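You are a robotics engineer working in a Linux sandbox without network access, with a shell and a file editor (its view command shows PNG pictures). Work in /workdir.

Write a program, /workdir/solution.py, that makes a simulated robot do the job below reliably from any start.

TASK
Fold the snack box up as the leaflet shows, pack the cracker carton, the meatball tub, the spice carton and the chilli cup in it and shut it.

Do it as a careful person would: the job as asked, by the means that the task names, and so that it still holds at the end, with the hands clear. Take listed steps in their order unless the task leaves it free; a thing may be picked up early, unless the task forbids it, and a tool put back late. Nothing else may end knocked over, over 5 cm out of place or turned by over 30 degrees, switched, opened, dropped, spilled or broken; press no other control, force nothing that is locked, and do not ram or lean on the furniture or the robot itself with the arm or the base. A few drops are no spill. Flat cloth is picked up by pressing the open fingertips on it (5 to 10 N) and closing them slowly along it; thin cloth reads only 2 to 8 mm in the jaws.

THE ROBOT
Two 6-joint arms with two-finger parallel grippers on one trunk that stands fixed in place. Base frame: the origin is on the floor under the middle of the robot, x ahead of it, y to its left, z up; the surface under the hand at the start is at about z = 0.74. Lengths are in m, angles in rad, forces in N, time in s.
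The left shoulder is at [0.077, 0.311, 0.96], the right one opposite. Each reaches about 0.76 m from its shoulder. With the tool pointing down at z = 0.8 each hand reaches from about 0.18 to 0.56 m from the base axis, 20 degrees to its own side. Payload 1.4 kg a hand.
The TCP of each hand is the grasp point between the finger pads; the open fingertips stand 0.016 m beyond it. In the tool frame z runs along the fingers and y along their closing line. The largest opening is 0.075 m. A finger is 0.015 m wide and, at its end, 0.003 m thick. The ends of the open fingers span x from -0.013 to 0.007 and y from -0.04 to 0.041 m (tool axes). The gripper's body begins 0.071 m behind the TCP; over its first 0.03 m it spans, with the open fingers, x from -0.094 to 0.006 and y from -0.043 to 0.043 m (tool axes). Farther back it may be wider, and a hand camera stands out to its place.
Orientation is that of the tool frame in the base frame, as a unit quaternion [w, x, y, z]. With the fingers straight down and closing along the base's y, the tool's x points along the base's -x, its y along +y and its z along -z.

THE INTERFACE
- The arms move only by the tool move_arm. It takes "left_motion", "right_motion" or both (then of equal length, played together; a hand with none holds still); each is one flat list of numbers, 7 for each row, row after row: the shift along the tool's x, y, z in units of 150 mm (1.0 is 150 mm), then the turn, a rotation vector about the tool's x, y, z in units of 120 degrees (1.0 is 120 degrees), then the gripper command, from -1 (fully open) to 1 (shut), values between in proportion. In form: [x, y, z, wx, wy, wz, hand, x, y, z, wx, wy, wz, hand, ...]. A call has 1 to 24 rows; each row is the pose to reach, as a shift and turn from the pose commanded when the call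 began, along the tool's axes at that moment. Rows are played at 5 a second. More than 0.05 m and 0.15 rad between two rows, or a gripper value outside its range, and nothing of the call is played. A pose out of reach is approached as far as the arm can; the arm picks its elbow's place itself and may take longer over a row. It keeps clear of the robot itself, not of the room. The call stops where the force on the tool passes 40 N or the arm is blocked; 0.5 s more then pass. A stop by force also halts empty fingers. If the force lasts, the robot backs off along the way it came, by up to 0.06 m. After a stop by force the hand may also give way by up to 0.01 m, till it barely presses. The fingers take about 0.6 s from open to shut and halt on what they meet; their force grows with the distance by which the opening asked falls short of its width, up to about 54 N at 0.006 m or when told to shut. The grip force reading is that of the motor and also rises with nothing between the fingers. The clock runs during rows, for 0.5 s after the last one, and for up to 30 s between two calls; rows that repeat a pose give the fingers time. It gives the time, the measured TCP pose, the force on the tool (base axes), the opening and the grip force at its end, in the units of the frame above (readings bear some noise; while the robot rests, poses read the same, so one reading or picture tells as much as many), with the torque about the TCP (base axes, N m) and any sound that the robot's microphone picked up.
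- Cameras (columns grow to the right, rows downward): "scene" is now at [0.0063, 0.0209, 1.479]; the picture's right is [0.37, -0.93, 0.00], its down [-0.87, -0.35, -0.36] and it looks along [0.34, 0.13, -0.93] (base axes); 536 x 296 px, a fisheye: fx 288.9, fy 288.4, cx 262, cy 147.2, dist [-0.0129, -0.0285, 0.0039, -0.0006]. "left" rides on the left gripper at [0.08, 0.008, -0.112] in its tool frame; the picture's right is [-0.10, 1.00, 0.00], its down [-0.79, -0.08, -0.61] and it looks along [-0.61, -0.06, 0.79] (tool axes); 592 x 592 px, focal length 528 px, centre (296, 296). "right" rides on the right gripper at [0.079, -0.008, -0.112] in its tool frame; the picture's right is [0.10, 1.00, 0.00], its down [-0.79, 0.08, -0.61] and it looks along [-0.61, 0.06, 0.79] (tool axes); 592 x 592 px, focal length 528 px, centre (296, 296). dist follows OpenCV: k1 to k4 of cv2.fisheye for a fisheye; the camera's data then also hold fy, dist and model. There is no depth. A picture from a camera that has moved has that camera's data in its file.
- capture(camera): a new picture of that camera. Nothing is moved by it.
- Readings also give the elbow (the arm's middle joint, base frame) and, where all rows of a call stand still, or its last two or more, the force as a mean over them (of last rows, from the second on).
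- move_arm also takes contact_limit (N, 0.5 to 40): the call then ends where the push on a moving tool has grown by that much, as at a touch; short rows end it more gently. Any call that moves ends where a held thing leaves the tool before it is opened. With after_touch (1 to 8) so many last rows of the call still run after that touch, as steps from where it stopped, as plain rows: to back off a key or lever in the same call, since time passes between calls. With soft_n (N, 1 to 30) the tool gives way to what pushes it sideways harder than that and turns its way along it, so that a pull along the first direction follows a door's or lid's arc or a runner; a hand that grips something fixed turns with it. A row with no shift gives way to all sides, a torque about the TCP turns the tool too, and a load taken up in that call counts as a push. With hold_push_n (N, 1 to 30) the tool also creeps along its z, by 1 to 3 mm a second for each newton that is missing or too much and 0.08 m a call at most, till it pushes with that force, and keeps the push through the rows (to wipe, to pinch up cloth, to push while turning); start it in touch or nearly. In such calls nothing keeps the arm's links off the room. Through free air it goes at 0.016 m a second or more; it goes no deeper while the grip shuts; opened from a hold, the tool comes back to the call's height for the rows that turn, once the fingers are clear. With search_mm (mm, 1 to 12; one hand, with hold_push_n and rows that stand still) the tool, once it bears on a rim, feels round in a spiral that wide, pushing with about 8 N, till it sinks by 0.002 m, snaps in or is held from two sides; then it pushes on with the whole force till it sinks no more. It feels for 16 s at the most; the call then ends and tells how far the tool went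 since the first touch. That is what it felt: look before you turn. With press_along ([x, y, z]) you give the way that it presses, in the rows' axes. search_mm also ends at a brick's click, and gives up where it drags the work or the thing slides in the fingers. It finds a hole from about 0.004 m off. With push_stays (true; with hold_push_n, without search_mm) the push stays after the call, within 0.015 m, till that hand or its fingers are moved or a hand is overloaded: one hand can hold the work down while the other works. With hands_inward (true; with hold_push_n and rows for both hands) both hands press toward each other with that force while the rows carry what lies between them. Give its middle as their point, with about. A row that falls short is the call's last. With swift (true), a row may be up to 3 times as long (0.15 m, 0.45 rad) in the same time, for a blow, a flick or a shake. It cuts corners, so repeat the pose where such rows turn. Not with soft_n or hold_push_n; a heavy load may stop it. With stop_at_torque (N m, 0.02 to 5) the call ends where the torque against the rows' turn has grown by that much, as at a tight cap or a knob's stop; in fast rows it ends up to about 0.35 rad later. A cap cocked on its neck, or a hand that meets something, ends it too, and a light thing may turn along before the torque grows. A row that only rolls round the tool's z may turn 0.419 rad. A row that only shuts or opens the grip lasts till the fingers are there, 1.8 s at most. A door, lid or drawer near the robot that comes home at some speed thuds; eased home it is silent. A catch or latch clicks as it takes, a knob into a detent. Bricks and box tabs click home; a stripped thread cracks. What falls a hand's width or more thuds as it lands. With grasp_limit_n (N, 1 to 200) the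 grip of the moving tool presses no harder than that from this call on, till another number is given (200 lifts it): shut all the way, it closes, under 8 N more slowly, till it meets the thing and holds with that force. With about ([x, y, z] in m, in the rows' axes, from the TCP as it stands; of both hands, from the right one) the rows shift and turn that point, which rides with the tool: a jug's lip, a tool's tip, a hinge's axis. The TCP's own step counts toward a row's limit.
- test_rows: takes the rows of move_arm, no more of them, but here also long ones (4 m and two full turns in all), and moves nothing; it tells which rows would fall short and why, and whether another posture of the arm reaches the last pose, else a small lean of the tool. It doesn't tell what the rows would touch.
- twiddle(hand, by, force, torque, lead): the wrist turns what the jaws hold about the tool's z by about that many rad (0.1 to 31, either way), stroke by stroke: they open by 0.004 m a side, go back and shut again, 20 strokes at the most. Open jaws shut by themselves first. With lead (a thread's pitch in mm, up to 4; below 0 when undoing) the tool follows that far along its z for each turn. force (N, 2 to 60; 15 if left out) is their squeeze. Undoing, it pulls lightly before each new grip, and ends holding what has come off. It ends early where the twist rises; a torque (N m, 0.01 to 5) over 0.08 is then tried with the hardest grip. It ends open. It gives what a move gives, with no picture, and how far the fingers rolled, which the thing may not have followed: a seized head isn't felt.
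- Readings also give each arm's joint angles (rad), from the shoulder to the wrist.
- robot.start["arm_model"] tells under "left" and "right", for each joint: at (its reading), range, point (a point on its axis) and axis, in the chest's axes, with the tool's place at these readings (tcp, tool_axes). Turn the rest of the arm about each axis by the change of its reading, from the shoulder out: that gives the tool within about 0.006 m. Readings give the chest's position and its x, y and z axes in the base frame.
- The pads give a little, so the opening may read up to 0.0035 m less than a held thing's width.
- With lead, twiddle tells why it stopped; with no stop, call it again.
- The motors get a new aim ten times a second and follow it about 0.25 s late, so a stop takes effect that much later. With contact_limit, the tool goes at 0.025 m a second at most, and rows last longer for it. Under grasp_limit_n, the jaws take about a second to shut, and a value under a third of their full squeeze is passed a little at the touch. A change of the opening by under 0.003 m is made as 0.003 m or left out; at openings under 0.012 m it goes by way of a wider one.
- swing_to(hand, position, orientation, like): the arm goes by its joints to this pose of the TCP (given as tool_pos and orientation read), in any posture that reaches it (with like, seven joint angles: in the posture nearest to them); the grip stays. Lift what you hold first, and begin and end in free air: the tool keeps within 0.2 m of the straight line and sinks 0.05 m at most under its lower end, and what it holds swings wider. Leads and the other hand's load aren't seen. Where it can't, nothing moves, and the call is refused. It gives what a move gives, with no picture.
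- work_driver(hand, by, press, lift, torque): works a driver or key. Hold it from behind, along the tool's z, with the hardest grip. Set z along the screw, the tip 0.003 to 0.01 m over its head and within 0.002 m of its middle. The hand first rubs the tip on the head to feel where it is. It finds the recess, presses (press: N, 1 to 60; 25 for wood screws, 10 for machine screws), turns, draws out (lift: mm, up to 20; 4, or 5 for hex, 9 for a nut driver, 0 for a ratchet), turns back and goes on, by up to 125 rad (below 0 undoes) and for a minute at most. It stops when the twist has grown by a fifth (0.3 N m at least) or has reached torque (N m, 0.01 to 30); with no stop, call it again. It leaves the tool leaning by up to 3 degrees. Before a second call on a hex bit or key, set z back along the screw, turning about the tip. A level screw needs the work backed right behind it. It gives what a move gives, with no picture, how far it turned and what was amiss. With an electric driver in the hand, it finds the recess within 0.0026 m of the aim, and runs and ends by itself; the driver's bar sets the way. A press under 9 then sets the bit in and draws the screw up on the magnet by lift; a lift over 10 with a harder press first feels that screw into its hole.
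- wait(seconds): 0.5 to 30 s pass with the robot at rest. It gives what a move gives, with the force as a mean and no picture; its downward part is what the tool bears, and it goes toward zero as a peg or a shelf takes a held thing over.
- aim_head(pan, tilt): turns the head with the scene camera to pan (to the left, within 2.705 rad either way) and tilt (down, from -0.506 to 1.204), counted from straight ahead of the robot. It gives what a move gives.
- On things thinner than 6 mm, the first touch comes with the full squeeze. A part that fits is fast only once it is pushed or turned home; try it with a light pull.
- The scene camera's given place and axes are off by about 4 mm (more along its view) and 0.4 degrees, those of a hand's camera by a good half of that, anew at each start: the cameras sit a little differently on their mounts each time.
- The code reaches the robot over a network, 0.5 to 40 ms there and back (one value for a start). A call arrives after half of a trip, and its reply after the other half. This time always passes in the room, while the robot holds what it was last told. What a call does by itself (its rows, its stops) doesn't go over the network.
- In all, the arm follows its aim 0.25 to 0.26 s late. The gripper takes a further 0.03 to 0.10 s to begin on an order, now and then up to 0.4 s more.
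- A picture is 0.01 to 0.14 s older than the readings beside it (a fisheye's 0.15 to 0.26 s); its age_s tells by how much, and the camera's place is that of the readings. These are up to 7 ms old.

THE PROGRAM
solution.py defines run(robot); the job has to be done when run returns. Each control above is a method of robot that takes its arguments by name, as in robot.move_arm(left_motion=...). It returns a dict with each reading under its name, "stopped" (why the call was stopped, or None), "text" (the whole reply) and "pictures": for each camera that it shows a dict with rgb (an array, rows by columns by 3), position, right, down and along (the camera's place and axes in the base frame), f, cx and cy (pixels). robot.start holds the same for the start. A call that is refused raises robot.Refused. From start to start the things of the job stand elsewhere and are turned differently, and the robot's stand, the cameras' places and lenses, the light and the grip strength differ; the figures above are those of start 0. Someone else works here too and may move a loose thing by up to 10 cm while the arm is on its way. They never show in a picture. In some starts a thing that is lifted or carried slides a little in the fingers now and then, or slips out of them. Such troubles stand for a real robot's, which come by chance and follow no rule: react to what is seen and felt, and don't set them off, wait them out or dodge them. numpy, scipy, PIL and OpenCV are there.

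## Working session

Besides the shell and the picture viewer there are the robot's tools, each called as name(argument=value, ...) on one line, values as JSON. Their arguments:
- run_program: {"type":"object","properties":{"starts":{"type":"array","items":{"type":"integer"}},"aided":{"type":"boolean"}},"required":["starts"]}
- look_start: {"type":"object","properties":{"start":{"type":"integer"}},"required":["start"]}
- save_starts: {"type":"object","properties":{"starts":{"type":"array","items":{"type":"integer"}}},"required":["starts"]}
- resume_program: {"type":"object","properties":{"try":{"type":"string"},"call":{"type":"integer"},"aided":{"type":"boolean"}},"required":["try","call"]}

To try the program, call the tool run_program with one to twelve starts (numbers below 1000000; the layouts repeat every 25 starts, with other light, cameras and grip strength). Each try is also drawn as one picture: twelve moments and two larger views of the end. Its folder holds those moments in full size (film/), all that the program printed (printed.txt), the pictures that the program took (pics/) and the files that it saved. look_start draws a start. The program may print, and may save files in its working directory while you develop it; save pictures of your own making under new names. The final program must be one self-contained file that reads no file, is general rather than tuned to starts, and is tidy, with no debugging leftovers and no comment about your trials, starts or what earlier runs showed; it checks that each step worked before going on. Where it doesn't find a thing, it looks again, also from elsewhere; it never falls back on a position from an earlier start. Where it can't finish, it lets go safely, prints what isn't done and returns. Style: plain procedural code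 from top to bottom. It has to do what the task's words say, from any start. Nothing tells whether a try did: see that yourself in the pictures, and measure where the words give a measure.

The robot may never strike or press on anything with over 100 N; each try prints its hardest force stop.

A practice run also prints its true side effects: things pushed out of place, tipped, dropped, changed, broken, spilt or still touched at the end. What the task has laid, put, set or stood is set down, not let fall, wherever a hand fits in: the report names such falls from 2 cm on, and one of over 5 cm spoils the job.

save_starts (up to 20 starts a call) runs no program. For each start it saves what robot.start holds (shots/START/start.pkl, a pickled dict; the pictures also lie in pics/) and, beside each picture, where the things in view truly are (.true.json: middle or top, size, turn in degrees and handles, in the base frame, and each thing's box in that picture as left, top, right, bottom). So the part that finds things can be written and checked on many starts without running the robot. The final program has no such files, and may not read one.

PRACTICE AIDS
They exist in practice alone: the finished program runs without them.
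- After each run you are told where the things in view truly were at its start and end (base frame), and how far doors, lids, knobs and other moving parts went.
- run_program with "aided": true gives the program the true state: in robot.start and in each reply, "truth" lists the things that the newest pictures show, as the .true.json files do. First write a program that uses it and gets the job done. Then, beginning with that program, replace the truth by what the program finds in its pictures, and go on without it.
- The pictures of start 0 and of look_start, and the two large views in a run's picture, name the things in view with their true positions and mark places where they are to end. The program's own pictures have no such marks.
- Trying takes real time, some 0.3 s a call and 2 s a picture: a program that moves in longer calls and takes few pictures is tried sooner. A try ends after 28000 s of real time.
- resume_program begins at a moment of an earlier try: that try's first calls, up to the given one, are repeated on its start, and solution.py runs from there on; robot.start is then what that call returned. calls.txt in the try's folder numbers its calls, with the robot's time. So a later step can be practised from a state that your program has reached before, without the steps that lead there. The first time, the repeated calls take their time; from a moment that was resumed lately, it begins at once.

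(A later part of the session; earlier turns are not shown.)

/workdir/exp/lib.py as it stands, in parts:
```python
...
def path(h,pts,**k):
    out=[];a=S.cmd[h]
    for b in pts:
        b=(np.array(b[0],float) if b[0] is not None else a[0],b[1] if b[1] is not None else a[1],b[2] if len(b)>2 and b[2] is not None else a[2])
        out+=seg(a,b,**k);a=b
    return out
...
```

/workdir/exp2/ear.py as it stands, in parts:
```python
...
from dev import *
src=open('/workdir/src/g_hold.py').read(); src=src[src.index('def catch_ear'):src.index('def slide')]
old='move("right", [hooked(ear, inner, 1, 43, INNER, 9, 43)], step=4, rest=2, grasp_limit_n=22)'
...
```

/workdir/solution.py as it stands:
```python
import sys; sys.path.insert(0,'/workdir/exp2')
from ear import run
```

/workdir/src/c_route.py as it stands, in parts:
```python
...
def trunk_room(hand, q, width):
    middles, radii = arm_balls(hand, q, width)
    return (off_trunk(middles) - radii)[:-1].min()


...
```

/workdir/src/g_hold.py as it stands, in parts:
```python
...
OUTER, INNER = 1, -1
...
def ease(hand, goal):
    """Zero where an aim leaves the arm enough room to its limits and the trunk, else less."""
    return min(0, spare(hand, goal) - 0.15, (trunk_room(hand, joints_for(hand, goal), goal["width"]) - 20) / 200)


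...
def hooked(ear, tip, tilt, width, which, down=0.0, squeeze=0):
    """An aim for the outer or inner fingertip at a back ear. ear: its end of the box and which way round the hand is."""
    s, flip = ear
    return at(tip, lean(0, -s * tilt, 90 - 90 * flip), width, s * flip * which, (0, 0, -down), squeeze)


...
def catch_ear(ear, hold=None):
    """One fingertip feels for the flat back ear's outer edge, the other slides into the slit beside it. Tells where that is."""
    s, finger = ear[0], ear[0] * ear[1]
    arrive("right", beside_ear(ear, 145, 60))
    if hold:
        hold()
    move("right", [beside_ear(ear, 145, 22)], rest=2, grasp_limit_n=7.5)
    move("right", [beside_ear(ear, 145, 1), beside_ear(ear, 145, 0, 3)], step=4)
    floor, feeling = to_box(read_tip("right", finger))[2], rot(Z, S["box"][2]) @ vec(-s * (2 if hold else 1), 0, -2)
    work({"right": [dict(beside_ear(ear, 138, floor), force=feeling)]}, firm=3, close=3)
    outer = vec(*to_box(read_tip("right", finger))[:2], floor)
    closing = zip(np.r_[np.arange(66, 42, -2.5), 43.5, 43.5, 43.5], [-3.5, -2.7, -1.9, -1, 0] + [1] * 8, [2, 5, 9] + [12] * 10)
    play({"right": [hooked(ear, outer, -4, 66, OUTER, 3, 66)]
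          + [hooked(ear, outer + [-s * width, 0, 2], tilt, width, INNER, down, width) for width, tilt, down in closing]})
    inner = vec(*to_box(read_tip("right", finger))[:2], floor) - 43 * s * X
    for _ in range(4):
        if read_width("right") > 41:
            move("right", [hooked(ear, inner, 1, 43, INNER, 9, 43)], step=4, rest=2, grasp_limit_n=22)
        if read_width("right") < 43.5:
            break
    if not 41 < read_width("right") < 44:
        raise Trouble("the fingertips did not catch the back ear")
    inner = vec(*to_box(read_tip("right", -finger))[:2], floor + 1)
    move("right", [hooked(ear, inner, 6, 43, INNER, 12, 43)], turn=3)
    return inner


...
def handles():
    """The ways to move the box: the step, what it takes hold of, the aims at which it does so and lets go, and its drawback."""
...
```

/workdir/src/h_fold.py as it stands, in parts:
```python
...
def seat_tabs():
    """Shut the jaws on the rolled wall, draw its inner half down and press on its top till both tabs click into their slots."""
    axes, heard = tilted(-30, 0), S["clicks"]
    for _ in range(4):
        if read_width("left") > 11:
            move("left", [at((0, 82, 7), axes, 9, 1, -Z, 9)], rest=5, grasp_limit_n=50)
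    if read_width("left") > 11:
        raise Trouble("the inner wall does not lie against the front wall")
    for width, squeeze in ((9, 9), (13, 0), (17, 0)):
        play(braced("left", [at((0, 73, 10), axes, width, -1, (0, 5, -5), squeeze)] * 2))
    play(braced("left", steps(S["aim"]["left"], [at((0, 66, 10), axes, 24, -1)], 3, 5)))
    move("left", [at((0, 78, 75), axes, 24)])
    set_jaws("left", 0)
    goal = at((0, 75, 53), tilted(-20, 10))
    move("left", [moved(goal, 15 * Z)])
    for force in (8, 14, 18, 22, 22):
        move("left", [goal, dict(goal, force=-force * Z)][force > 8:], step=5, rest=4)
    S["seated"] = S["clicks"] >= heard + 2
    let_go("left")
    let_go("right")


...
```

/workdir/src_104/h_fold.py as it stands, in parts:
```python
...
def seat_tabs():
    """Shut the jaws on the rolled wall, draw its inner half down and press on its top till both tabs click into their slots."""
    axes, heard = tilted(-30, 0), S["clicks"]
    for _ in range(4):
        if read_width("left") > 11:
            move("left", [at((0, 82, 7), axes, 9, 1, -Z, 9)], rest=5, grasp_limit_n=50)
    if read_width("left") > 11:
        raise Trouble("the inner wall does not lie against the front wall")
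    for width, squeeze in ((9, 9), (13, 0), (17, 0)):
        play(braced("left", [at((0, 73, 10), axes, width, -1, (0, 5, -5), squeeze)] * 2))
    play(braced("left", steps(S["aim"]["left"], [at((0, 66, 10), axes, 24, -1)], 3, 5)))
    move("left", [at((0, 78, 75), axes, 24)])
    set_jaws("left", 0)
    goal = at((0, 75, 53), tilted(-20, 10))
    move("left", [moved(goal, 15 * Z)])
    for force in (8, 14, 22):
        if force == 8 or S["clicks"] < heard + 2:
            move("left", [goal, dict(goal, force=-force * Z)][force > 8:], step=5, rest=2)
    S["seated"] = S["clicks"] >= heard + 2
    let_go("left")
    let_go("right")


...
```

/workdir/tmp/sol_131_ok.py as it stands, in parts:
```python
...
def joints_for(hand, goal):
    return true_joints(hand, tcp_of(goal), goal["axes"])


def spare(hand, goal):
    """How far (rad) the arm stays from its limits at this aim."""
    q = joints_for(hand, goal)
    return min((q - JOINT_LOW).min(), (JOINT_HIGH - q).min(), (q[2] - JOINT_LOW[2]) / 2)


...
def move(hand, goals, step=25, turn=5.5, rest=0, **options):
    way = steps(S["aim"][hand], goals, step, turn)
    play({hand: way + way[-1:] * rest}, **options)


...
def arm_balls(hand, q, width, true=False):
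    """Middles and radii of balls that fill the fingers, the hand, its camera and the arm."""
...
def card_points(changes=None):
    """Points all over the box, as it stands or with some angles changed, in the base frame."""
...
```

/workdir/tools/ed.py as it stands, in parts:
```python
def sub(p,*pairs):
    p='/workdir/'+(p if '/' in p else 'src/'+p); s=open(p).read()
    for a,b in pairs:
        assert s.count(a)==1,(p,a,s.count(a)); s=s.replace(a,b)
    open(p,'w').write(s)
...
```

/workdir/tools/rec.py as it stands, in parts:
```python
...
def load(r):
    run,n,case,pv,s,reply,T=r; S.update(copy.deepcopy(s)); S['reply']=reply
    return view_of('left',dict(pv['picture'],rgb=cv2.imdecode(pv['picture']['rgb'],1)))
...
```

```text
truly, at the start (base frame, m): snack box middle [0.496, -0.228, 0.741], turned 167.0 degrees; cracker carton middle [0.488, 0.103, 0.761], turned 96.0 degrees; snack box inside top [0.495, -0.23, 0.743], turned 167.0 degrees; meatball tub middle [0.698, 0.064, 0.762], turned 96.0 degrees; spice carton middle [0.569, 0.051, 0.76], turned 96.0 degrees; chilli cup middle [0.626, 0.133, 0.761], turned 96.0 degrees; snack box right side middle [0.382, -0.203, 0.741], turned to 0.0 degrees (shut 90.0, open 0.0); snack box right front ear middle [0.406, -0.098, 0.741], turned to -0.0 degrees (shut 90.0, open 0.0); snack box right back ear middle [0.36, -0.307, 0.741], turned to 0.0 degrees (shut 90.0, open 0.0); snack box front wall middle [0.519, -0.125, 0.741], turned to -0.0 degrees (shut 90.0, open 0.0); snack box right lid wing middle [0.347, -0.411, 0.741], turned to 0.0 degrees (shut 90.0, open 0.0); snack box back wall middle [0.473, -0.332, 0.741], turned to -0.0 degrees (shut 90.0, open 0.0); snack box wall top middle [0.525, -0.098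, 0.741], turned to -0.0 degrees (shut 90.0, open 0.0); snack box inner wall middle [0.531, -0.071, 0.741], turned to 0.0 degrees (shut 90.0, open 0.0); snack box lid middle [0.451, -0.431, 0.741], turned to 0.0 degrees (shut 90.0, open 0.0); snack box left side middle [0.609, -0.254, 0.741], turned to 0.0 degrees (shut 90.0, open 0.0)
truly, at the end (base frame, m): snack box middle [0.374, -0.199, 0.742], turned 180.0 degrees; cracker carton middle [0.488, 0.103, 0.761], turned 96.0 degrees; snack box inside top [0.374, -0.201, 0.743], turned 180.0 degrees; meatball tub middle [0.698, 0.064, 0.762], turned 96.0 degrees; spice carton middle [0.569, 0.051, 0.76], turned 96.0 degrees; chilli cup middle [0.626, 0.133, 0.761], turned 96.0 degrees; snack box lid flap middle [0.374, -0.503, 0.742], turned to 0.6 degrees (shut 90.0, open 0.0); snack box right lid wing middle [0.268, -0.41, 0.742], turned to 0.1 degrees (shut 90.0, open 0.0); snack box lid middle [0.374, -0.406, 0.741], turned to 0.0 degrees (shut 90.0, open 0.0); snack box right back ear middle [0.28, -0.305, 0.766], turned to -3.6 degrees (shut 90.0, open 0.0); snack box left lid wing middle [0.48, -0.41, 0.742], turned to 0.4 degrees (shut 90.0, open 0.0); snack box back wall middle [0.374, -0.305, 0.742], turned to -0.0 degrees (shut 90.0, open 0.0)
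truly, parts that move: snack box right side turns from 90 (shut) to 0 (open) degrees: 0 at the start, -0.2 to 144.3 on the way, 88.8 at the end; snack box right front ear turns from 90 (shut) to 0 (open) degrees: -0 at the start, -15.6 to 115 on the way, 89.6 at the end; snack box right back ear turns from 90 (shut) to 0 (open) degrees: 0 at the start, -15.8 to 3.3 on the way, -3.6 at the end; snack box front wall turns from 90 (shut) to 0 (open) degrees: -0 at the start, -1 to 90.7 on the way, 89.5 at the end; snack box right lid wing turns from 90 (shut) to 0 (open) degrees: 0 at the start, 0 to 0.1 on the way, 0.1 at the end; snack box back wall turns from 90 (shut) to 0 (open) degrees: -0 at the start, -2 to 2 on the way, -0 at the end; snack box wall top turns from 90 (shut) to 0 (open) degrees: -0 at the start, -0.1 to 97.5 on the way, 81.4 at the end; snack box inner wall turns from 90 (shut) to 0 (open) degrees: 0 at the start, 0 to 108.6 on the way, 97.6 at the end

start 1120: the program ran to its end; ended at 2806 s after 1502 calls; force stops 1, the hardest at 40 N; side effects: none; picture: runs/133_start1120/film.png
truly, at the start (base frame, m): snack box middle [0.371, -0.254, 0.741], turned -177.0 degrees; cracker carton middle [0.391, 0.023, 0.761], turned 166.0 degrees; snack box inside top [0.371, -0.256, 0.743], turned -177.0 degrees; meatball tub middle [0.5, 0.207, 0.762], turned 166.0 degrees; spice carton middle [0.468, 0.081, 0.76], turned 166.0 degrees; chilli cup middle [0.411, 0.163, 0.761], turned 166.0 degrees; snack box front wall middle [0.365, -0.148, 0.741], turned to -0.0 degrees (shut 90.0, open 0.0); snack box wall top middle [0.363, -0.12, 0.741], turned to -0.0 degrees (shut 90.0, open 0.0); snack box inner wall middle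 [0.362, -0.093, 0.741], turned to 0.0 degrees (shut 90.0, open 0.0); snack box left front ear middle [0.481, -0.14, 0.741], turned to -0.0 degrees (shut 90.0, open 0.0); snack box left side middle [0.487, -0.248, 0.741], turned to 0.0 degrees (shut 90.0, open 0.0); snack box right front ear middle [0.249, -0.153, 0.741], turned to -0.0 degrees (shut 90.0, open 0.0); snack box right side middle [0.255, -0.26, 0.741], turned to -0.0 degrees (shut 90.0, open 0.0); snack box back wall middle [0.376, -0.36, 0.741], turned to -0.0 degrees (shut 90.0, open 0.0); snack box left back ear middle [0.492, -0.353, 0.741], turned to 0.0 degrees (shut 90.0, open 0.0); snack box right back ear middle [0.26, -0.366, 0.741], turned to 0.0 degrees (shut 90.0, open 0.0)
truly, at the end (base frame, m): snack box middle [0.374, -0.211, 0.742], turned -179.0 degrees; cracker carton middle [0.391, 0.023, 0.761], turned 166.0 degrees; snack box inside top [0.374, -0.213, 0.743], turned -179.0 degrees; meatball tub middle [0.5, 0.207, 0.762], turned 166.0 degrees; spice carton middle [0.468, 0.081, 0.76], turned 166.0 degrees; chilli cup middle [0.411, 0.163, 0.761], turned 166.0 degrees; snack box right lid wing middle [0.27, -0.423, 0.742], turned to 0.1 degrees (shut 90.0, open 0.0); snack box lid flap middle [0.377, -0.515, 0.742], turned to 0.5 degrees (shut 90.0, open 0.0); snack box lid middle [0.376, -0.418, 0.741], turned to 0.0 degrees (shut 90.0, open 0.0); snack box right back ear middle [0.282, -0.318, 0.766], turned to -2.5 degrees (shut 90.0, open 0.0); snack box back wall middle [0.375, -0.317, 0.742], turned to -0.0 degrees (shut 90.0, open 0.0); snack box left lid wing middle [0.482, -0.42, 0.742], turned to 0.2 degrees (shut 90.0, open 0.0)
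truly, parts that move: snack box front wall turns from 90 (shut) to 0 (open) degrees: -0 at the start, -0.9 to 91 on the way, 89.5 at the end; snack box wall top turns from 90 (shut) to 0 (open) degrees: -0 at the start, -0.1 to 97.1 on the way, 81.1 at the end; snack box inner wall turns from 90 (shut) to 0 (open) degrees: 0 at the start, 0 to 104.7 on the way, 98 at the end; snack box left front ear turns from 90 (shut) to 0 (open) degrees: -0 at the start, -12.3 to 116.5 on the way, 89.6 at the end; snack box left side turns from 90 (shut) to 0 (open) degrees: 0 at the start, -0.2 to 143 on the way, 89 at the end; snack box right front ear turns from 90 (shut) to 0 (open) degrees: -0 at the start, -14.5 to 114.6 on the way, 89.6 at the end; snack box right side turns from 90 (shut) to 0 (open) degrees: -0 at the start, -0.1 to 143.7 on the way, 88.8 at the end; snack box back wall turns from 90 (shut) to 0 (open) degrees: -0 at the start, -2.1 to 0.9 on the way, -0 at the end

start 1122: the program ran to its end; ended at 2949 s after 1517 calls; force stops 0; side effects: none; picture: runs/133_start1122/film.png
truly, at the start (base frame, m): snack box middle [0.485, -0.117, 0.741], turned 167.0 degrees; cracker carton middle [0.507, 0.205, 0.761], turned 142.0 degrees; snack box inside top [0.485, -0.118, 0.743], turned 167.0 degrees; meatball tub middle [0.681, 0.329, 0.762], turned 142.0 degrees; spice carton middle [0.6, 0.227, 0.76], turned 142.0 degrees; chilli cup middle [0.582, 0.325, 0.761], turned 142.0 degrees; snack box right side middle [0.372, -0.091, 0.741], turned to 0.0 degrees (shut 90.0, open 0.0); snack box right front ear middle [0.396, 0.014, 0.741], turned to -0.0 degrees (shut 90.0, open 0.0); snack box right back ear middle [0.349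, -0.194, 0.741], turned to 0.0 degrees (shut 90.0, open 0.0); snack box front wall middle [0.509, -0.013, 0.741], turned to -0.0 degrees (shut 90.0, open 0.0); goods board middle [0.591, 0.272, 0.746], turned 142.0 degrees; snack box inner wall middle [0.522, 0.041, 0.741], turned to -0.0 degrees (shut 90.0, open 0.0); snack box wall top middle [0.515, 0.014, 0.741], turned to -0.0 degrees (shut 90.0, open 0.0); snack box back wall middle [0.462, -0.22, 0.741], turned to -0.0 degrees (shut 90.0, open 0.0); snack box right lid wing middle [0.335, -0.298, 0.741], turned to 0.0 degrees (shut 90.0, open 0.0); snack box lid middle [0.439, -0.319, 0.741], turned to 0.0 degrees (shut 90.0, open 0.0)
truly, at the end (base frame, m): snack box middle [0.366, -0.202, 0.742], turned -178.0 degrees; cracker carton middle [0.507, 0.205, 0.761], turned 142.0 degrees; snack box inside top [0.366, -0.203, 0.743], turned -178.0 degrees; meatball tub middle [0.681, 0.329, 0.762], turned 142.0 degrees; spice carton middle [0.6, 0.227, 0.76], turned 142.0 degrees; chilli cup middle [0.582, 0.325, 0.761], turned 142.0 degrees; snack box right lid wing middle [0.267, -0.415, 0.742], turned to 0.2 degrees (shut 90.0, open 0.0); snack box lid flap middle [0.376, -0.505, 0.742], turned to 0.2 degrees (shut 90.0, open 0.0); snack box lid middle [0.373, -0.409, 0.741], turned to 0.0 degrees (shut 90.0, open 0.0); snack box right back ear middle [0.277, -0.31, 0.766], turned to -1.3 degrees (shut 90.0, open 0.0); snack box back wall middle [0.37, -0.308, 0.742], turned to -0.0 degrees (shut 90.0, open 0.0); snack box left lid wing middle [0.479, -0.408, 0.742], turned to 0.2 degrees (shut 90.0, open 0.0)
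truly, parts that move: snack box right side turns from 90 (shut) to 0 (open) degrees: 0 at the start, 0 to 134.8 on the way, 88.7 at the end; snack box right front ear turns from 90 (shut) to 0 (open) degrees: -0 at the start, -2.9 to 114.8 on the way, 89.6 at the end; snack box right back ear turns from 90 (shut) to 0 (open) degrees: 0 at the start, -2.1 to 3.3 on the way, -1.3 at the end; snack box front wall turns from 90 (shut) to 0 (open) degrees: -0 at the start, -0.6 to 91.6 on the way, 89.5 at the end; snack box inner wall turns from 90 (shut) to 0 (open) degrees: -0 at the start, -0 to 108.6 on the way, 98.6 at the end; snack box wall top turns from 90 (shut) to 0 (open) degrees: -0 at the start, -0.1 to 97.2 on the way, 80.4 at the end; snack box back wall turns from 90 (shut) to 0 (open) degrees: -0 at the start, -2.1 to 1.5 on the way, -0 at the end; snack box right lid wing turns from 90 (shut) to 0 (open) degrees: 0 at the start, 0 to 0.2 on the way, 0.2 at the end
```

```bash
cd /workdir && cp tmp/sol_131.py solution.py; grep -h CATCH runs/133_*/log.txt | sed 's/.*CATCH/CATCH/' | awk '{print $2,$3,$4}' | sort | uniq -c; grep -h ">>" runs/133_*/log.txt | cut -c1-150 | awk '{$2=""; print}' | sed 's/row [0-9]*/row N/' | sort | uniq -c | sort -rn | head; tail -50 runs/133_start1112/log.txt | cut -c1-200
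```

```text
     66 A far ok
      1 A far stop
      1 A near miss
     61 A near ok
      5 A near stop
     67 B far ok
      3 B near miss
     64 B near ok
     66 C far ok
      1 C far stop
      1 C near miss
     61 C near ok
      5 C near stop
     12 >>  stopped in row N (right hand): the force on the tool passed its limit at 40 N (the readings are from after the
     10 >>  roll_front_wall:168>seat_tabs:195 heard: click, click
      7 >>  bring_to:53>shift_box:196>slide:133>catch_ear:110 right hand out of reach, approached as far as the arm can: row N (row 1: the arm would meet
      5 >>  bring_to:53>shift_box:196>slide:133>catch_ear:121 stopped in row N (right hand): the force on the tool passed its limit at 40 N (the readings
      1 >>  roll_front_wall:168>seat_tabs:188 stopped in row N (left hand): the arm was blocked; the commanded pose is now the measured one
      1 >>  roll_front_wall:167>shove:361 stopped in row N (left hand): the held thing left the tool; the commanded pose is now the measured one
      1 >>  reseat_tabs:176>seat_tabs:188 heard: click, click
      1 >>  fold_sides:105>raise_side:49 stopped in row N (left hand): the arm was blocked (hand on something outside); the commanded pose is now the
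      1 >>  fold_sides:104>bring_to:53>shift_box:196>slide:134 stopped in row N (right hand): the held thing left the tool; the commanded pose is now th
6 survey edge 195 board low 138 leaflet [ 532.3 -353.9] [517.7  65.9] box [ 382.4 -112.1   -3. ]  box 384 -107 y-3 z0 t0
20 cal left 6 (1181, 1233) joints [ 0.4 -0.2  0.  -3.5  1.  -3.2] base [-16.7  -6.7   0.7] lag [0.1 0.5 0.3 0.1 0.3 0.6] nudge 0.29 44s
34 cal right 6 (766, 781) joints [-0.1  0.6  0.7  2.   0.7 -1.6] base [12.2 -0.  -1.1] lag [0.1 0.7 0.5 0.1 0.3 0.5] nudge 0.22 37s
# 36 shift_box [ 393. -235.    0.] 59 t=138 Sn=1 box 395 -226 y0 z1 t0 | off [0.3 0.8 0.2]  23s
82 cal left 11 (2286, 2338) joints [ 0.3  0.7 -0.7 -3.7  1.1 -3.2] base [-17.4  -7.2   0.9] lag [0.1 0.6 0.1 0.  0.3 0.3] nudge 0.45 61s
108 cal right 11 (1634, 1729) joints [ 0.1  0.5  0.4  2.2  1.  -1.4] base [12.1  0.  -0.6] lag [0.2 0.6 0.8 0.7 0.4 0.2] nudge 0.38 64s
CATCH A near ok 42.6 15
133 t=292 Sn=1 box 399 -227 y0 z1 t0 | off [-0.3  1.2  0.3]  20s
CATCH B near ok 42.4 15
157 t=339 Sn=1 box 402 -228 y1 z1 t0 | off [ 0.8 -0.  -0.6]  23s
CATCH C near ok 42.8 15
181 t=380 Sn=1 box 407 -230 y1 z1 t0 | off [-0.   0.2 -0.3]  19s
# 181 shift_box [ 368. -235.    0.] 205 t=424 Sn=1 box 367 -232 y-1 z1 t0 | off [-1.1  0.  -0.4]  20s
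CATCH A far ok 42.4 36
226 t=464 Sf=1 Sn=1 box 356 -231 y-2 z1 t0 | off [-1.3  0.8 -0.1]  22s
CATCH B far ok 42.4 13
247 t=506 Sf=1 Sn=1 box 351 -230 y-2 z1 t0 | off [ 0.6  0.2 -0.3]  19s
CATCH C far ok 42.8 14
271 t=554 Sf=1 Sn=1 box 344 -230 y-3 z1 t0 | off [-0.2 -0.3  0.1]  24s
# 271 shift_box [ 393. -235.    0.] 
  >> 275 bring_to:53>shift_box:196>slide:133>catch_ear:110 right hand out of reach, approached as far as the arm can: row 1 (row 1: the arm would meet the robot's body; 
Trying again: the right arm stopped: out of reach
287 t=586 Sf=1 Sn=1 box 344 -230 y-3 z1 t0 | off [-0.7  0.7  0.2]  19s
# 287 shift_box [ 393. -235.    0.] 
  >> 291 bring_to:53>shift_box:196>slide:133>catch_ear:110 right hand out of reach, approached as far as the arm can: row 1 (row 1: the arm would meet the robot's body; 
Trying again: the right arm stopped: out of reach
304 t=618 Sf=1 Sn=1 box 344 -230 y-3 z1 t0 | off [-0.2  0.6  0.2]  20s
# 304 shift_box [ 393. -235.    0.] 
  >> 308 bring_to:53>shift_box:196>slide:133>catch_ear:110 right hand out of reach, approached as far as the arm can: row 1 (row 1: the arm would meet the robot's body; 
Trying again: the right arm stopped: out of reach
321 t=650 Sf=1 Sn=1 box 344 -230 y-3 z1 t0 | off [0.5 0.5 0.2]  19s
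# 321 shift_box [ 393. -235.    0.] 
  >> 325 bring_to:53>shift_box:196>slide:133>catch_ear:110 right hand out of reach, approached as far as the arm can: row 1 (row 1: the arm would meet the robot's body; 
Trying again: the right arm stopped: out of reach
339 t=690 Sf=1 Sn=1 box 344 -230 y-3 z1 t0 | off [-0.4 -0.   0.2]  26s
# 339 shift_box [ 393. -235.    0.] 
  >> 343 bring_to:53>shift_box:196>slide:133>catch_ear:110 right hand out of reach, approached as far as the arm can: row 1 (row 1: the arm would meet the robot's body; 
Trying again: the right arm stopped: out of reach
356 t=725 Sf=1 Sn=1 box 344 -230 y-3 z1 t0 | off [-0.3  0.5  0.2]  22s
# 356 shift_box [ 393. -235.    0.] 
  >> 360 bring_to:53>shift_box:196>slide:133>catch_ear:110 right hand out of reach, approached as far as the arm can: row 1 (row 1: the arm would meet the robot's body; 
Trying again: the right arm stopped: out of reach
373 t=760 Sf=1 Sn=1 box 344 -230 y-3 z1 t0 | off [0.1 0.5 0.2]  22s
# 373 shift_box [ 393. -235.    0.] 
  >> 377 bring_to:53>shift_box:196>slide:133>catch_ear:110 right hand out of reach, approached as far as the arm can: row 1 (row 1: the arm would meet the robot's body; 
Trying again: the right arm stopped: out of reach
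390 t=793 Sf=1 Sn=1 box 344 -230 y-3 z1 t0 | off [ 0.3 -0.1  0.2]  21s
FAIL the box could not be moved to where it can be worked on 
END 390 t=793 real 859s Sf=1 Sn=1 box 344 -230 y-3 z1 t0
```

```bash
cd /workdir && cat > tools/wt2.py <<'E'
import pickle,glob,sys,numpy as np
np.set_printoptions(precision=1,suppress=True,linewidth=220)
for f in sorted(sum([glob.glob(f'/workdir/runs/{r}_*/log.pkl') for r in sys.argv[1:]],[])):
    L=pickle.load(open(f,'rb')); out=[]
    for e in L:
        T=e['truth']
        if 'seat_tabs:195' in e['where']:
            out.append('%.1f y%.1f z%.1f F%.0f'%(T['snack box wall top']['now'],e['hands']['left'][0][1],e['hands']['left'][0][2],e['left_wrist_force'][2]))
    print(f.split('/')[3],' | '.join(out))
E
python3 tools/wt2.py 133
```

```text
133_start1100 80.1 y77.9 z51.6 F11 | 80.5 y78.1 z50.9 F14 | 80.5 y78.6 z50.2 F16 | 80.5 y79.3 z50.5 F14 | 80.5 y79.1 z50.5 F14
133_start1102 80.8 y74.6 z53.9 F9 | 83.1 y75.7 z52.2 F15 | 83.3 y74.8 z52.1 F15 | 83.3 y75.8 z52.3 F14 | 83.6 y76.1 z51.7 F16
133_start1104 80.5 y73.4 z53.7 F9 | 81.3 y76.3 z51.6 F15 | 81.5 y75.3 z52.1 F13 | 81.5 y76.0 z52.1 F12 | 81.5 y75.6 z52.2 F12
133_start1106 81.2 y77.0 z53.1 F11 | 81.2 y77.8 z51.7 F15 | 81.2 y78.7 z52.1 F13 | 81.2 y78.1 z51.6 F15 | 81.2 y78.4 z52.1 F13
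133_start1108 80.6 y74.3 z52.9 F12 | 80.6 y76.0 z51.2 F15 | 80.6 y76.1 z52.0 F11 | 80.7 y75.8 z51.1 F15 | 80.7 y75.4 z52.0 F12
133_start1110 80.6 y77.5 z53.4 F10 | 80.6 y79.1 z52.4 F16 | 80.6 y78.6 z52.5 F16 | 80.6 y78.2 z52.1 F18 | 80.6 y77.7 z51.8 F17
133_start1112 
133_start1114 81.0 y75.0 z54.2 F11 | 81.2 y76.0 z53.0 F14 | 81.8 y76.4 z53.2 F14 | 82.7 y76.2 z52.7 F16 | 82.8 y76.2 z52.7 F16
133_start1116 80.7 y74.5 z51.6 F9 | 80.9 y75.5 z49.9 F15 | 81.0 y76.1 z50.4 F11 | 81.0 y76.2 z50.4 F12 | 81.0 y76.2 z50.4 F11
133_start1118 80.9 y76.0 z52.2 F10 | 80.9 y76.6 z51.5 F11 | 81.3 y76.9 z50.7 F14 | 81.3 y77.4 z51.4 F12 | 81.4 y77.1 z50.5 F16
133_start1120 80.9 y75.9 z52.1 F11 | 81.0 y76.8 z50.4 F14 | 81.0 y76.9 z50.9 F12 | 81.0 y76.9 z50.9 F13 | 81.0 y76.7 z51.0 F12
133_start1122 80.3 y70.8 z40.8 F5 | 80.3 y71.9 z38.6 F6 | 80.3 y71.8 z37.3 F7 | 80.3 y71.7 z37.3 F7 | 80.3 y71.7 z37.1 F6
```

```bash
cd /workdir && python3 - <<'E'
import sys; sys.path.insert(0,'tools')
from ed import *
sub('src/h_fold.py',('''    for force in (8, 14, 18, 22, 22):
        move("left", [goal, dict(goal, force=-force * Z)][force > 8:], step=5, rest=4)
''','''    for force in (8, 14, 22):
        if force == 8 or S["clicks"] < heard + 2:
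            move("left", [goal, dict(goal, force=-force * Z)][force > 8:], step=5, rest=2)
'''))
sub('src/g_hold.py',('hooked(ear, inner, 1, 43, INNER, 9, 43)','hooked(ear, inner, 1, 43, INNER, 6, 43)'))
E
cat src/c_route.py; cat > tools/handle1.py <<'E'
import sys,pickle,copy; sys.path.insert(0,'/workdir/exp2')
import dev; from dev import *
M=pickle.load(open('/workdir/runs/133_start1112/marks.pkl','rb')); s,r,T,_=M[271]; S.update(copy.deepcopy(s)); S['reply']=r
L=pickle.load(open('/workdir/runs/133_start1112/log.pkl','rb'))
place=vec(393,-235,0); first=S['box']
for step,h,g,g2,dr in handles():
    q=joints_for('right',g); print(step.__name__,h,'spare %.2f trunk %.0f ease %.3f'%(spare('right',g),trunk_room('right',q,g['width']),ease('right',g)),'on table',(g['tip'][0]-S['edge']-15)/100,np.round(q,2))
for e in L:
    if 272<=e['n']<=276: print(e['n'],e['name'],e['where'][-30:],e.get('right_tool_pos'),e.get('right_joint angles'),e.get('right_elbow'))
E
python3 tools/handle1.py; grep -m1 -A0 ">> 275" runs/133_start1112/log.txt
```

```text
# ------------------------------------------------------------------ routes through free air

FINGER_BALLS = vec([0, 11, 6], [0, -5, 7], [-13, -5, 7], [-3, -28, 9], [-30, -28, 9],
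                   [-5, -55, 12], [-30, -55, 12], [-58, -55, 12])  # tool x, z and radius
HAND_BALLS = vec(*[[x, y, -88, 22] for x in (-12, -44, -76) for y in (-48, 0, 48)],
                 [-44, 0, -125, 38], [-44, 0, -165, 42], [40, 0, -115, 14], [82, 0, -115, 24])
BALL_GROUPS = [np.arange(*span) for span in ((0, 8), (8, 16), (16, 27), (27, 29), (29, 32), (31, 37), (35, 38))]
ROOM = 18  # that a route keeps from everything


def arm_balls(hand, q, width, true=False):
    """Middles and radii of balls that fill the fingers, the hand, its camera and the arm."""
    points, _, frames, tcp, axes = links(hand, q)
    if true:
        tcp, axes = true_pose(hand, q)
    x, z, radius = FINGER_BALLS.T
    local = np.vstack([np.c_[x, s * (width / 2 + radius - 4), z, radius] for s in (1, -1)] + [HAND_BALLS])
    forearm = np.linspace(points[3], points[2] + 60 * frames[2][0][:, 2], 5)
    arm = [points[4] + 58 * frames[3][0][:, 2], points[4], *forearm, points[2], points[1]]
    return np.vstack([tcp + local[:, :3] @ axes.T, arm]), np.r_[local[:, 3], [45] * len(arm)]


def card_points(changes=None):
    """Points all over the box, as it stands or with some angles changed, in the base frame."""
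    grid = np.mgrid[-140:141:10, -325:187:10].reshape(2, -1).T
    points = []
    for name, (turn, shift) in panel_frames({**S["angles"], **(changes or {})}).items():
        outline = np.float32(PANELS[name][3])
        rim = np.linspace(outline, np.roll(outline, 1, 0), 16).reshape(-1, 2)
        flat = np.vstack([rim, grid[((grid > outline.min(0)) & (grid < outline.max(0) - 4)).all(1)]])
        points.append(np.c_[flat, np.ones(len(flat))] @ turn.T + shift)
    return from_box(np.vstack(points))


def off_trunk(middles):
    """How far points are from the trunk's plate and the arms' posts."""
    x, y, z = middles.T
    plate = np.linalg.norm(np.maximum(0, [x - 161, abs(y) - 467, 798 - z, z - 859]), axis=0)
    return np.minimum(plate, np.hypot(np.maximum(0, np.hypot(x - 67, abs(y) - 300) - 53), np.maximum(0, z - 978)))


def trunk_room(hand, q, width):
    middles, radii = arm_balls(hand, q, width)
    return (off_trunk(middles) - radii)[:-1].min()


def room_around(hand, width, things=None):
    """A function that tells how far the arm, at some joint angles, stays from everything known."""
    other = OTHER[hand]
    others, sizes = arm_balls(other, joints_for(other, S["aim"][other]), read_width(other))
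    things = KDTree(np.vstack([*(things or S["things"].values()), card_points()]))

    def room(q):
        middles, radii = arm_balls(hand, q, width)
        upper_arm, middles, radii = np.linspace(*middles[-2:], 8), middles[:-1], radii[:-1]
        arms = (np.linalg.norm(middles[:, None] - others, axis=2) - sizes).min(1) - 10
        own = np.linalg.norm(middles[:29, None] - upper_arm, axis=2).min(1) - 45 - radii[:29]
        nearest = np.min([things.query(middles)[0], middles[:, 2] - TABLE, off_trunk(middles), arms], axis=0)
        return min(own.min(), (nearest - radii).min())

    return room


def joint_steps(first, last, size):
    count = 1 + int(np.linalg.norm((last - first) * vec(1.4, 1.4, 1.2, 1, 1, 1)) / size)
    return np.linspace(first, last, count + 1)[1:]


def route(hand, first, last, width):
    """Joint angles by way of which the arm gets from first to last without touching anything, or None."""
    room = room_around(hand, width)
    ends = [(q, room(q) - 2) for q in (first, last)]

    def free(a, b):
        return all(room(q) > min([ROOM] + [near + 25 * np.linalg.norm(q - end) for end, near in ends])
                   for q in joint_steps(a, b, 0.04)[::-1])

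    def raised(q, by):
        tcp, axes = links(hand, q)[3:]
        return np.clip(joints_at(hand, tcp + by * unit(Z - axes[:, 2]), axes), JOINT_LOW + 0.1, JOINT_HIGH - 0.1)

    if free(first, last):
        return [last]
    chance, trees = np.random.default_rng(0), ([[first]], [[last]])
    for attempt in range(600):
        tree, facing_tree = trees[attempt % 2], trees[1 - attempt % 2]
        chain = tree[0] if attempt < 6 else tree[chance.integers(len(tree))]
        q = raised(chain[-1], 50 * (1 + attempt // 2) if attempt < 6 else 30) + (attempt >= 6) * chance.normal(0, 0.22, 6)
        if (q > JOINT_LOW + 0.08).all() and (q < JOINT_HIGH - 0.08).all() and q[2] > 0.5 and free(chain[-1], q):
            tree.append(chain + [q])
            nearest = min(facing_tree, key=lambda c: np.linalg.norm(c[-1] - q))
            if free(q, nearest[-1]):
                return (chain + [q] + nearest[::-1])[::1 - 2 * (attempt % 2)][1:]
    return None


def swing(hand, goal, rest=0):
    """Go round everything to an aim in free air; the grip stays."""
    now, q = S["aim"][hand], joints_for(hand, S["aim"][hand])
    stations = route(hand, q, joints_for(hand, goal), read_width(hand))
    if stations is None:
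        raise Trouble("no free way for the " + hand + " hand")
    way = []
    for first, last in zip([q] + stations, stations):
        for q in joint_steps(first, last, 0.14):
            tcp, axes = true_pose(hand, q)
            way.append(aim(tcp + FINGER_END * axes[:, 2], axes, now["width"], squeeze=now["squeeze"]))
        way.append(way[-1])
    play({hand: way[:-1] + way[-1:] * rest})
slide (1, 1) spare 0.62 trunk 179 ease 0.000 on table 2.7243938498771003 [-0.2  0.8  1.7  0.7  1.6  1.4]
slide (1, -1) spare 0.54 trunk 179 ease 0.000 on table 2.7243938498771003 [-0.   0.8  1.7  0.7  1.6 -1.5]
slide (-1, 1) spare 0.21 trunk -20 ease -0.200 on table -0.1725408126112771 [-0.5  0.1  2.8  0.1  1.5  1.1]
slide (-1, -1) spare 0.15 trunk -15 ease -0.176 on table -0.1725408126112771 [ 0.1  0.   2.9  0.1  1.6 -1.4]
272 move_arm ear:107>arrive:21>set_jaws:316 [0.1983, -0.6059, 1.0011] [-1.152, 0.112, 0.0, 1.618, 1.087, 1.564, 0.007] [0.0799, -0.3451, 1.2218]
273 move_arm ch_ear:107>arrive:22>swing:111 [0.2225, -0.3281, 0.8187] [0.079, -0.323, 0.0, 2.777, 0.567, 1.553, -1.415] [-0.0031, -0.3051, 1.2101]
274 capture ive:23>box_in_place:10>snap:31 None None None
275 move_arm ox:196>slide:133>catch_ear:110 [0.2224, -0.328, 0.8187] [0.079, -0.323, 0.0, 2.777, 0.567, 1.553, -1.415] [-0.0031, -0.3051, 1.2101]
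276 swing_to _ear:110>recover:305>adopt:219 [0.2224, -0.328, 0.8187] [0.079, -0.323, 0.0, 2.777, 0.567, 1.553, -1.415] [-0.0031, -0.3051, 1.2101]
  >> 275 bring_to:53>shift_box:196>slide:133>catch_ear:110 right hand out of reach, approached as far as the arm can: row 1 (row 1: the arm would meet the robot's body; 
```

```bash
cd /workdir && cat src/f_survey.py && cat > tools/handle2.py <<'E'
"""scores of the handles chosen in logged runs"""
import sys,pickle,copy,glob; sys.path.insert(0,'/workdir/exp2')
import dev; from dev import *
def comfort(goal):
    card, (middles, radii) = card_points(), arm_balls("right", joints_for("right", goal), goal["width"], true=True)
    things = KDTree(np.vstack([*S["things"].values(), card[card[:, 2] > TABLE + 60]]))
    return min(ease("right", goal), ((things.query(middles)[0] - radii).min() - 25) / 100)
import re
for d in sorted(sum([glob.glob(f'/workdir/runs/{r}_*') for r in sys.argv[1:]],[])):
    try: M=pickle.load(open(d+'/marks.pkl','rb'))
    except Exception: continue
    out=[]
    for n,pl in re.findall(r'# (\d+) shift_box \[(.*?)\]',open(d+'/log.txt').read()):
        n=int(n); k=max(m for m in M if m<=n); s,r,T,_=M[k]; S.update(copy.deepcopy(s)); S['reply']=r; place=vec(*pl.split()); first=S['box']
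        S['box']=place; leaving=[comfort(g) for _,_,_,g,_ in handles()]; S['box']=first; o=[]
        for (step,h,g,_,dr),later in zip(handles(),leaving):
            ot=0 if step is carry else (g['tip'][0]-S['edge']-15)/100
            o.append((min(comfort(g),later,ot)-dr,step.__name__[0]+(str(h[0])[0]),comfort(g),later,ot))
        b=max(o)
        if b[0]<-0.05: out.append('%d %s %.2f (%.2f %.2f %.2f) x%.0f>%.0f'%(n,b[1],b[0],*b[2:],first[0],place[0]))
    print(d.split('/')[-1],' | '.join(out))
E
python3 tools/handle2.py 110 111 127 129 130
```

```text
# ------------------------------------------------------------------ the surroundings

LEAFLET = vec(193, 420, 265)  # how far it leans back, its width and its height
BOARD_TOP = 9
PLATE_HIDES = 195  # the x up to which the trunk's plate hides the table from the head


def brightness(view):
    return np.log(view["rgb"].mean(2) + 10)


def find_table_edge(view):
    """The x from which on the table lies: the farthest line across the top view at which the brightness steps."""
    image = top_view(view, np.where(view["clear"] & ~card_mask(view), brightness(view), np.nan).astype(np.float32))
    steps_seen = [PLATE_HIDES]
    for slope in np.linspace(-0.06, 0.06, 13):
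        sheared = cv2.warpAffine(image, np.float32([[1, 0, 0], [slope, 1, -200 * slope]]), image.shape[::-1])[:130, 100:380]
        step = sheared[2:] - sheared[:-2]
        strong = np.maximum((step > 0.08).sum(1), (step < -0.08).sum(1)) > np.maximum(40, 0.7 * np.isfinite(step).sum(1))
        steps_seen += list(TOP_STEP * np.flatnonzero(strong))
    return max(steps_seen)


def leaflet_points(x, y, yaw, across, up):
    return vec(x, y, TABLE) + np.stack([up, across, up], -1) * LEAFLET @ rot(Z, yaw).T


def find_leaflet(view):
    """Points all over the leaflet: the leaning sheet whose rim is brighter than what lies beside it."""
    image, best = np.where(view["clear"], brightness(view), np.nan).astype(np.float32), (-np.inf,)
    run, ends = np.linspace(0.02, 0.98, 16), np.ones(16)
    across, up = np.r_[run - 0.5, -ends / 2, ends / 2], np.r_[0 * ends, run * 0.8, run * 0.8]
    inward = np.r_[0 * ends, ends, -ends] * 0.015, np.r_[ends, 0 * ends, 0 * ends] * 0.02
    places = np.mgrid[480:840:5, -540:160:6, 0:1].reshape(3, -1, 1).transpose(1, 2, 0)
    for yaw in range(-36, 37, 2):
        rims = (leaflet_points(0, 0, yaw, across + s * inward[0], up + s * inward[1]) for s in (1, -1))
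        inner, outer = (sample(image, project(view, places + rim)) for rim in rims)
        scores = np.nan_to_num(np.clip(inner - outer, -0.15, 0.15) - 0.04).sum(1)
        best = max(best, (scores.max(), *places[scores.argmax(), 0, :2], yaw))
    return leaflet_points(*best[1:], *np.mgrid[-0.5:0.51:0.025, 0:1.01:0.025].reshape(2, -1))


def find_board(view):
    """The outline of the yellow board that the goods stand on."""
    yellow = top_view(view, np.uint8(board_mask(view)), BOARD_TOP)
    _, labels, sizes, _ = cv2.connectedComponentsWithStats(cv2.morphologyEx(yellow, cv2.MORPH_OPEN, np.ones((2, 2))))
    if len(sizes) < 2:
        raise Trouble("the goods' board is not in view")
    return cv2.boxPoints(cv2.minAreaRect(np.float32(TOP_GRID[labels == 1 + sizes[1:, 4].argmax(), :2])))


def board_points(height):
    a, b, c, d = np.c_[S["board"], [TABLE + height] * 4]
    return np.linspace(np.linspace(a, b, 25), np.linspace(d, c, 25), 25).reshape(-1, 3)


def survey():
    """With the arms out of the way, find the blank, the leaflet, the board and the table's edge."""
    S["box"], S["angles"] = TOP_GRID.mean((0, 1)), dict.fromkeys(CREASES, 0.0)
    park()
    for pan, tilt in ((0, 1.12), (-0.25, 1.18), (0.25, 1.05)):
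        call("aim_head", pan=pan, tilt=tilt)
        view = snap("scene")
        S["box"], _, share = search_box(view, range(-180, 180, 3))
        if share > 0.4:
            adjust([view], place_knobs(), (8, 4))
            S["edge"], S["board"] = find_table_edge(view), find_board(view)
            S["things"] = {"leaflet": find_leaflet(view), "board": board_points(35)}
            return
    raise Trouble("the flat box is not in view")
110_start12 559 cf -0.10 (0.00 -0.10 0.00) x377>371 | 634 cf -0.14 (-0.14 0.00 0.00) x370>421
110_start16 567 cf -0.07 (0.00 -0.07 0.00) x383>375 | 641 cf -0.08 (-0.08 -0.03 0.00) x369>425
110_start17 548 cf -0.15 (0.00 -0.15 0.00) x382>375 | 620 cf -0.18 (-0.18 -0.00 0.00) x372>425
110_start19 
110_start20 560 cf -0.14 (0.00 -0.14 0.00) x383>375 | 635 cf -0.16 (-0.16 0.00 0.00) x373>425
110_start21 555 cf -0.08 (0.00 -0.08 0.00) x373>375 | 631 cf -0.10 (-0.10 0.00 0.00) x374>425
110_start22 577 cf -0.18 (0.00 -0.18 0.00) x369>375 | 651 cf -0.16 (-0.16 -0.03 0.00) x368>425
110_start24 566 cf -0.16 (0.00 -0.16 0.00) x380>375 | 640 cf -0.15 (-0.15 -0.00 0.00) x373>425
110_start37 546 cf -0.12 (0.00 -0.12 0.00) x373>371 | 619 cf -0.18 (-0.18 0.00 0.00) x367>421
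110_start43 550 cf -0.10 (0.00 -0.10 0.00) x371>375 | 625 cf -0.12 (-0.12 -0.00 0.00) x370>425
111_start19 546 cf -0.13 (0.00 -0.13 0.00) x382>375 | 645 cf -0.20 (-0.20 0.00 0.00) x361>421
111_start25 547 cf -0.10 (0.00 -0.10 0.00) x374>375 | 621 cf -0.12 (-0.12 -0.02 0.00) x373>421
111_start26 549 cf -0.08 (0.00 -0.08 0.00) x372>375 | 625 cf -0.08 (-0.08 -0.02 0.00) x367>421
111_start29 584 cf -0.07 (0.00 -0.07 0.00) x372>375 | 684 cf -0.09 (-0.09 -0.03 0.00) x363>421
111_start30 547 cf -0.07 (0.00 -0.07 0.00) x380>375 | 650 cf -0.11 (-0.11 0.00 0.00) x369>425
111_start33 550 cf -0.12 (0.00 -0.12 0.00) x375>375 | 624 cf -0.14 (-0.14 -0.05 0.00) x366>425
111_start40 553 cf -0.08 (0.00 -0.08 0.00) x381>375 | 627 cf -0.10 (-0.10 0.00 0.00) x371>425
111_start44 538 cf -0.16 (0.00 -0.16 0.00) x378>375 | 610 cf -0.17 (-0.17 -0.04 0.00) x368>421
127_start1000 566 cf -0.07 (0.00 -0.07 0.00) x368>375 | 641 cf -0.10 (-0.10 0.00 0.00) x368>421
127_start1003 35 s- -0.08 (-0.06 0.00 0.00) x350>393 | 549 cf -0.10 (0.00 -0.10 0.00) x365>371 | 626 cf -0.14 (-0.14 -0.00 0.00) x365>421
127_start1009 557 cf -0.10 (0.00 -0.10 0.00) x383>375 | 633 cf -0.10 (-0.10 0.00 0.00) x371>421
127_start1011 552 cf -0.14 (0.00 -0.14 0.00) x373>371 | 629 cf -0.16 (-0.16 0.00 0.00) x372>421
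127_start1015 553 cf -0.08 (0.00 -0.08 0.00) x382>375 | 652 cf -0.10 (-0.10 -0.01 0.00) x368>425
127_start1018 546 cf -0.10 (0.00 -0.10 0.00) x376>375 | 621 cf -0.10 (-0.10 -0.00 0.00) x369>425
127_start1020 557 cf -0.11 (0.00 -0.11 0.00) x377>375 | 631 cf -0.14 (-0.14 0.00 0.00) x366>425
127_start1023 535 cf -0.11 (0.00 -0.11 0.00) x380>375 | 610 cf -0.14 (-0.14 -0.04 0.00) x366>425
127_start51 550 cf -0.06 (0.00 -0.06 0.00) x369>371 | 621 cf -0.08 (-0.08 0.00 0.00) x365>421
127_start52 549 cf -0.09 (0.00 -0.09 0.00) x382>375 | 622 cf -0.13 (-0.13 0.00 0.00) x369>425
127_start53 37 s- -0.09 (-0.07 0.00 -0.03) x346>393 | 552 cf -0.09 (0.00 -0.09 0.00) x373>371 | 627 cf -0.11 (-0.11 0.00 0.00) x367>421
127_start60 567 cf -0.13 (0.00 -0.13 0.00) x374>375 | 641 cf -0.15 (-0.15 0.00 0.00) x367>425
129_start1001 581 cf -0.06 (0.00 -0.06 0.00) x382>373 | 656 cf -0.08 (-0.08 0.00 0.00) x372>421
129_start1002 549 cf -0.11 (0.00 -0.11 0.00) x379>375 | 651 cf -0.17 (-0.17 -0.00 0.00) x364>425 | 1177 cf -0.87 (-0.87 0.00 0.00) x390>372
129_start1004 557 cf -0.09 (0.00 -0.09 0.00) x374>375 | 633 cf -0.10 (-0.10 -0.04 0.00) x370>421
129_start1005 552 cf -0.09 (0.00 -0.09 0.00) x384>375 | 625 cf -0.12 (-0.12 0.00 0.00) x373>425
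129_start1006 548 cf -0.14 (0.00 -0.14 0.00) x381>375 | 622 cf -0.15 (-0.15 -0.04 0.00) x373>421
129_start1007 545 cf -0.13 (0.00 -0.13 0.00) x382>375 | 622 cf -0.15 (-0.15 0.00 0.00) x367>425
129_start1009 555 cf -0.09 (0.00 -0.09 0.00) x384>375 | 630 cf -0.11 (-0.11 0.00 0.00) x373>421
129_start1011 567 cf -0.15 (0.00 -0.15 0.00) x375>371 | 645 cf -0.16 (-0.16 0.00 0.00) x366>421
129_start1012 552 cf -0.10 (0.00 -0.10 0.00) x374>371 | 626 cf -0.16 (-0.16 0.00 0.00) x368>421
129_start1015 551 cf -0.08 (0.00 -0.08 0.00) x380>375 | 627 cf -0.09 (-0.09 -0.02 0.00) x376>425
129_start1018 547 cf -0.10 (0.00 -0.10 0.00) x379>375 | 622 cf -0.12 (-0.12 0.00 0.00) x372>425
129_start1019 575 cf -0.15 (0.00 -0.15 0.00) x375>375 | 650 cf -0.17 (-0.17 -0.01 0.00) x367>421 | 1107 cf -0.07 (-0.07 0.00 0.00) x424>372
130_start1000 533 cf -0.08 (0.00 -0.08 0.00) x376>375 | 608 cf -0.10 (-0.10 -0.01 0.00) x370>421
130_start1003 35 s- -0.08 (-0.06 0.00 0.00) x349>393 | 552 cf -0.10 (0.00 -0.10 0.00) x373>371 | 628 cf -0.14 (-0.14 -0.01 0.00) x371>421
130_start1010 582 cf -0.14 (0.00 -0.14 0.00) x388>375 | 656 cf -0.14 (-0.14 0.00 0.00) x369>425 | 1207 cf -0.13 (0.00 -0.13 0.00) x378>375 | 1251 cf -0.13 (-0.13 0.00 0.00) x378>380
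130_start1013 546 cf -0.07 (0.00 -0.07 0.00) x373>375 | 647 cf -0.11 (-0.11 -0.02 0.00) x370>425
130_start1014 549 cf -0.08 (0.00 -0.08 0.00) x377>375 | 623 cf -0.10 (-0.10 -0.05 0.00) x371>425
130_start1016 551 cf -0.07 (0.00 -0.07 0.00) x382>375 | 624 cf -0.08 (-0.08 0.00 0.00) x377>425
130_start1017 543 cf -0.16 (0.00 -0.16 0.00) x380>375 | 617 cf -0.17 (-0.17 -0.01 0.00) x371>425
130_start1020 557 cf -0.12 (0.00 -0.12 0.00) x384>375 | 631 cf -0.14 (-0.14 0.00 0.00) x370>425
130_start1021 547 cf -0.08 (0.00 -0.08 0.00) x378>375 | 622 cf -0.09 (-0.09 -0.02 0.00) x369>425
130_start1022 556 cf -0.17 (0.00 -0.17 0.00) x380>375 | 630 cf -0.16 (-0.16 -0.02 0.00) x369>425
130_start1023 527 cf -0.11 (0.00 -0.11 0.00) x377>375 | 602 cf -0.14 (-0.14 -0.00 0.00) x368>425
130_start1024 586 cf -0.16 (0.00 -0.16 0.00) x376>375 | 663 cf -0.16 (-0.16 -0.01 0.00) x370>425
```

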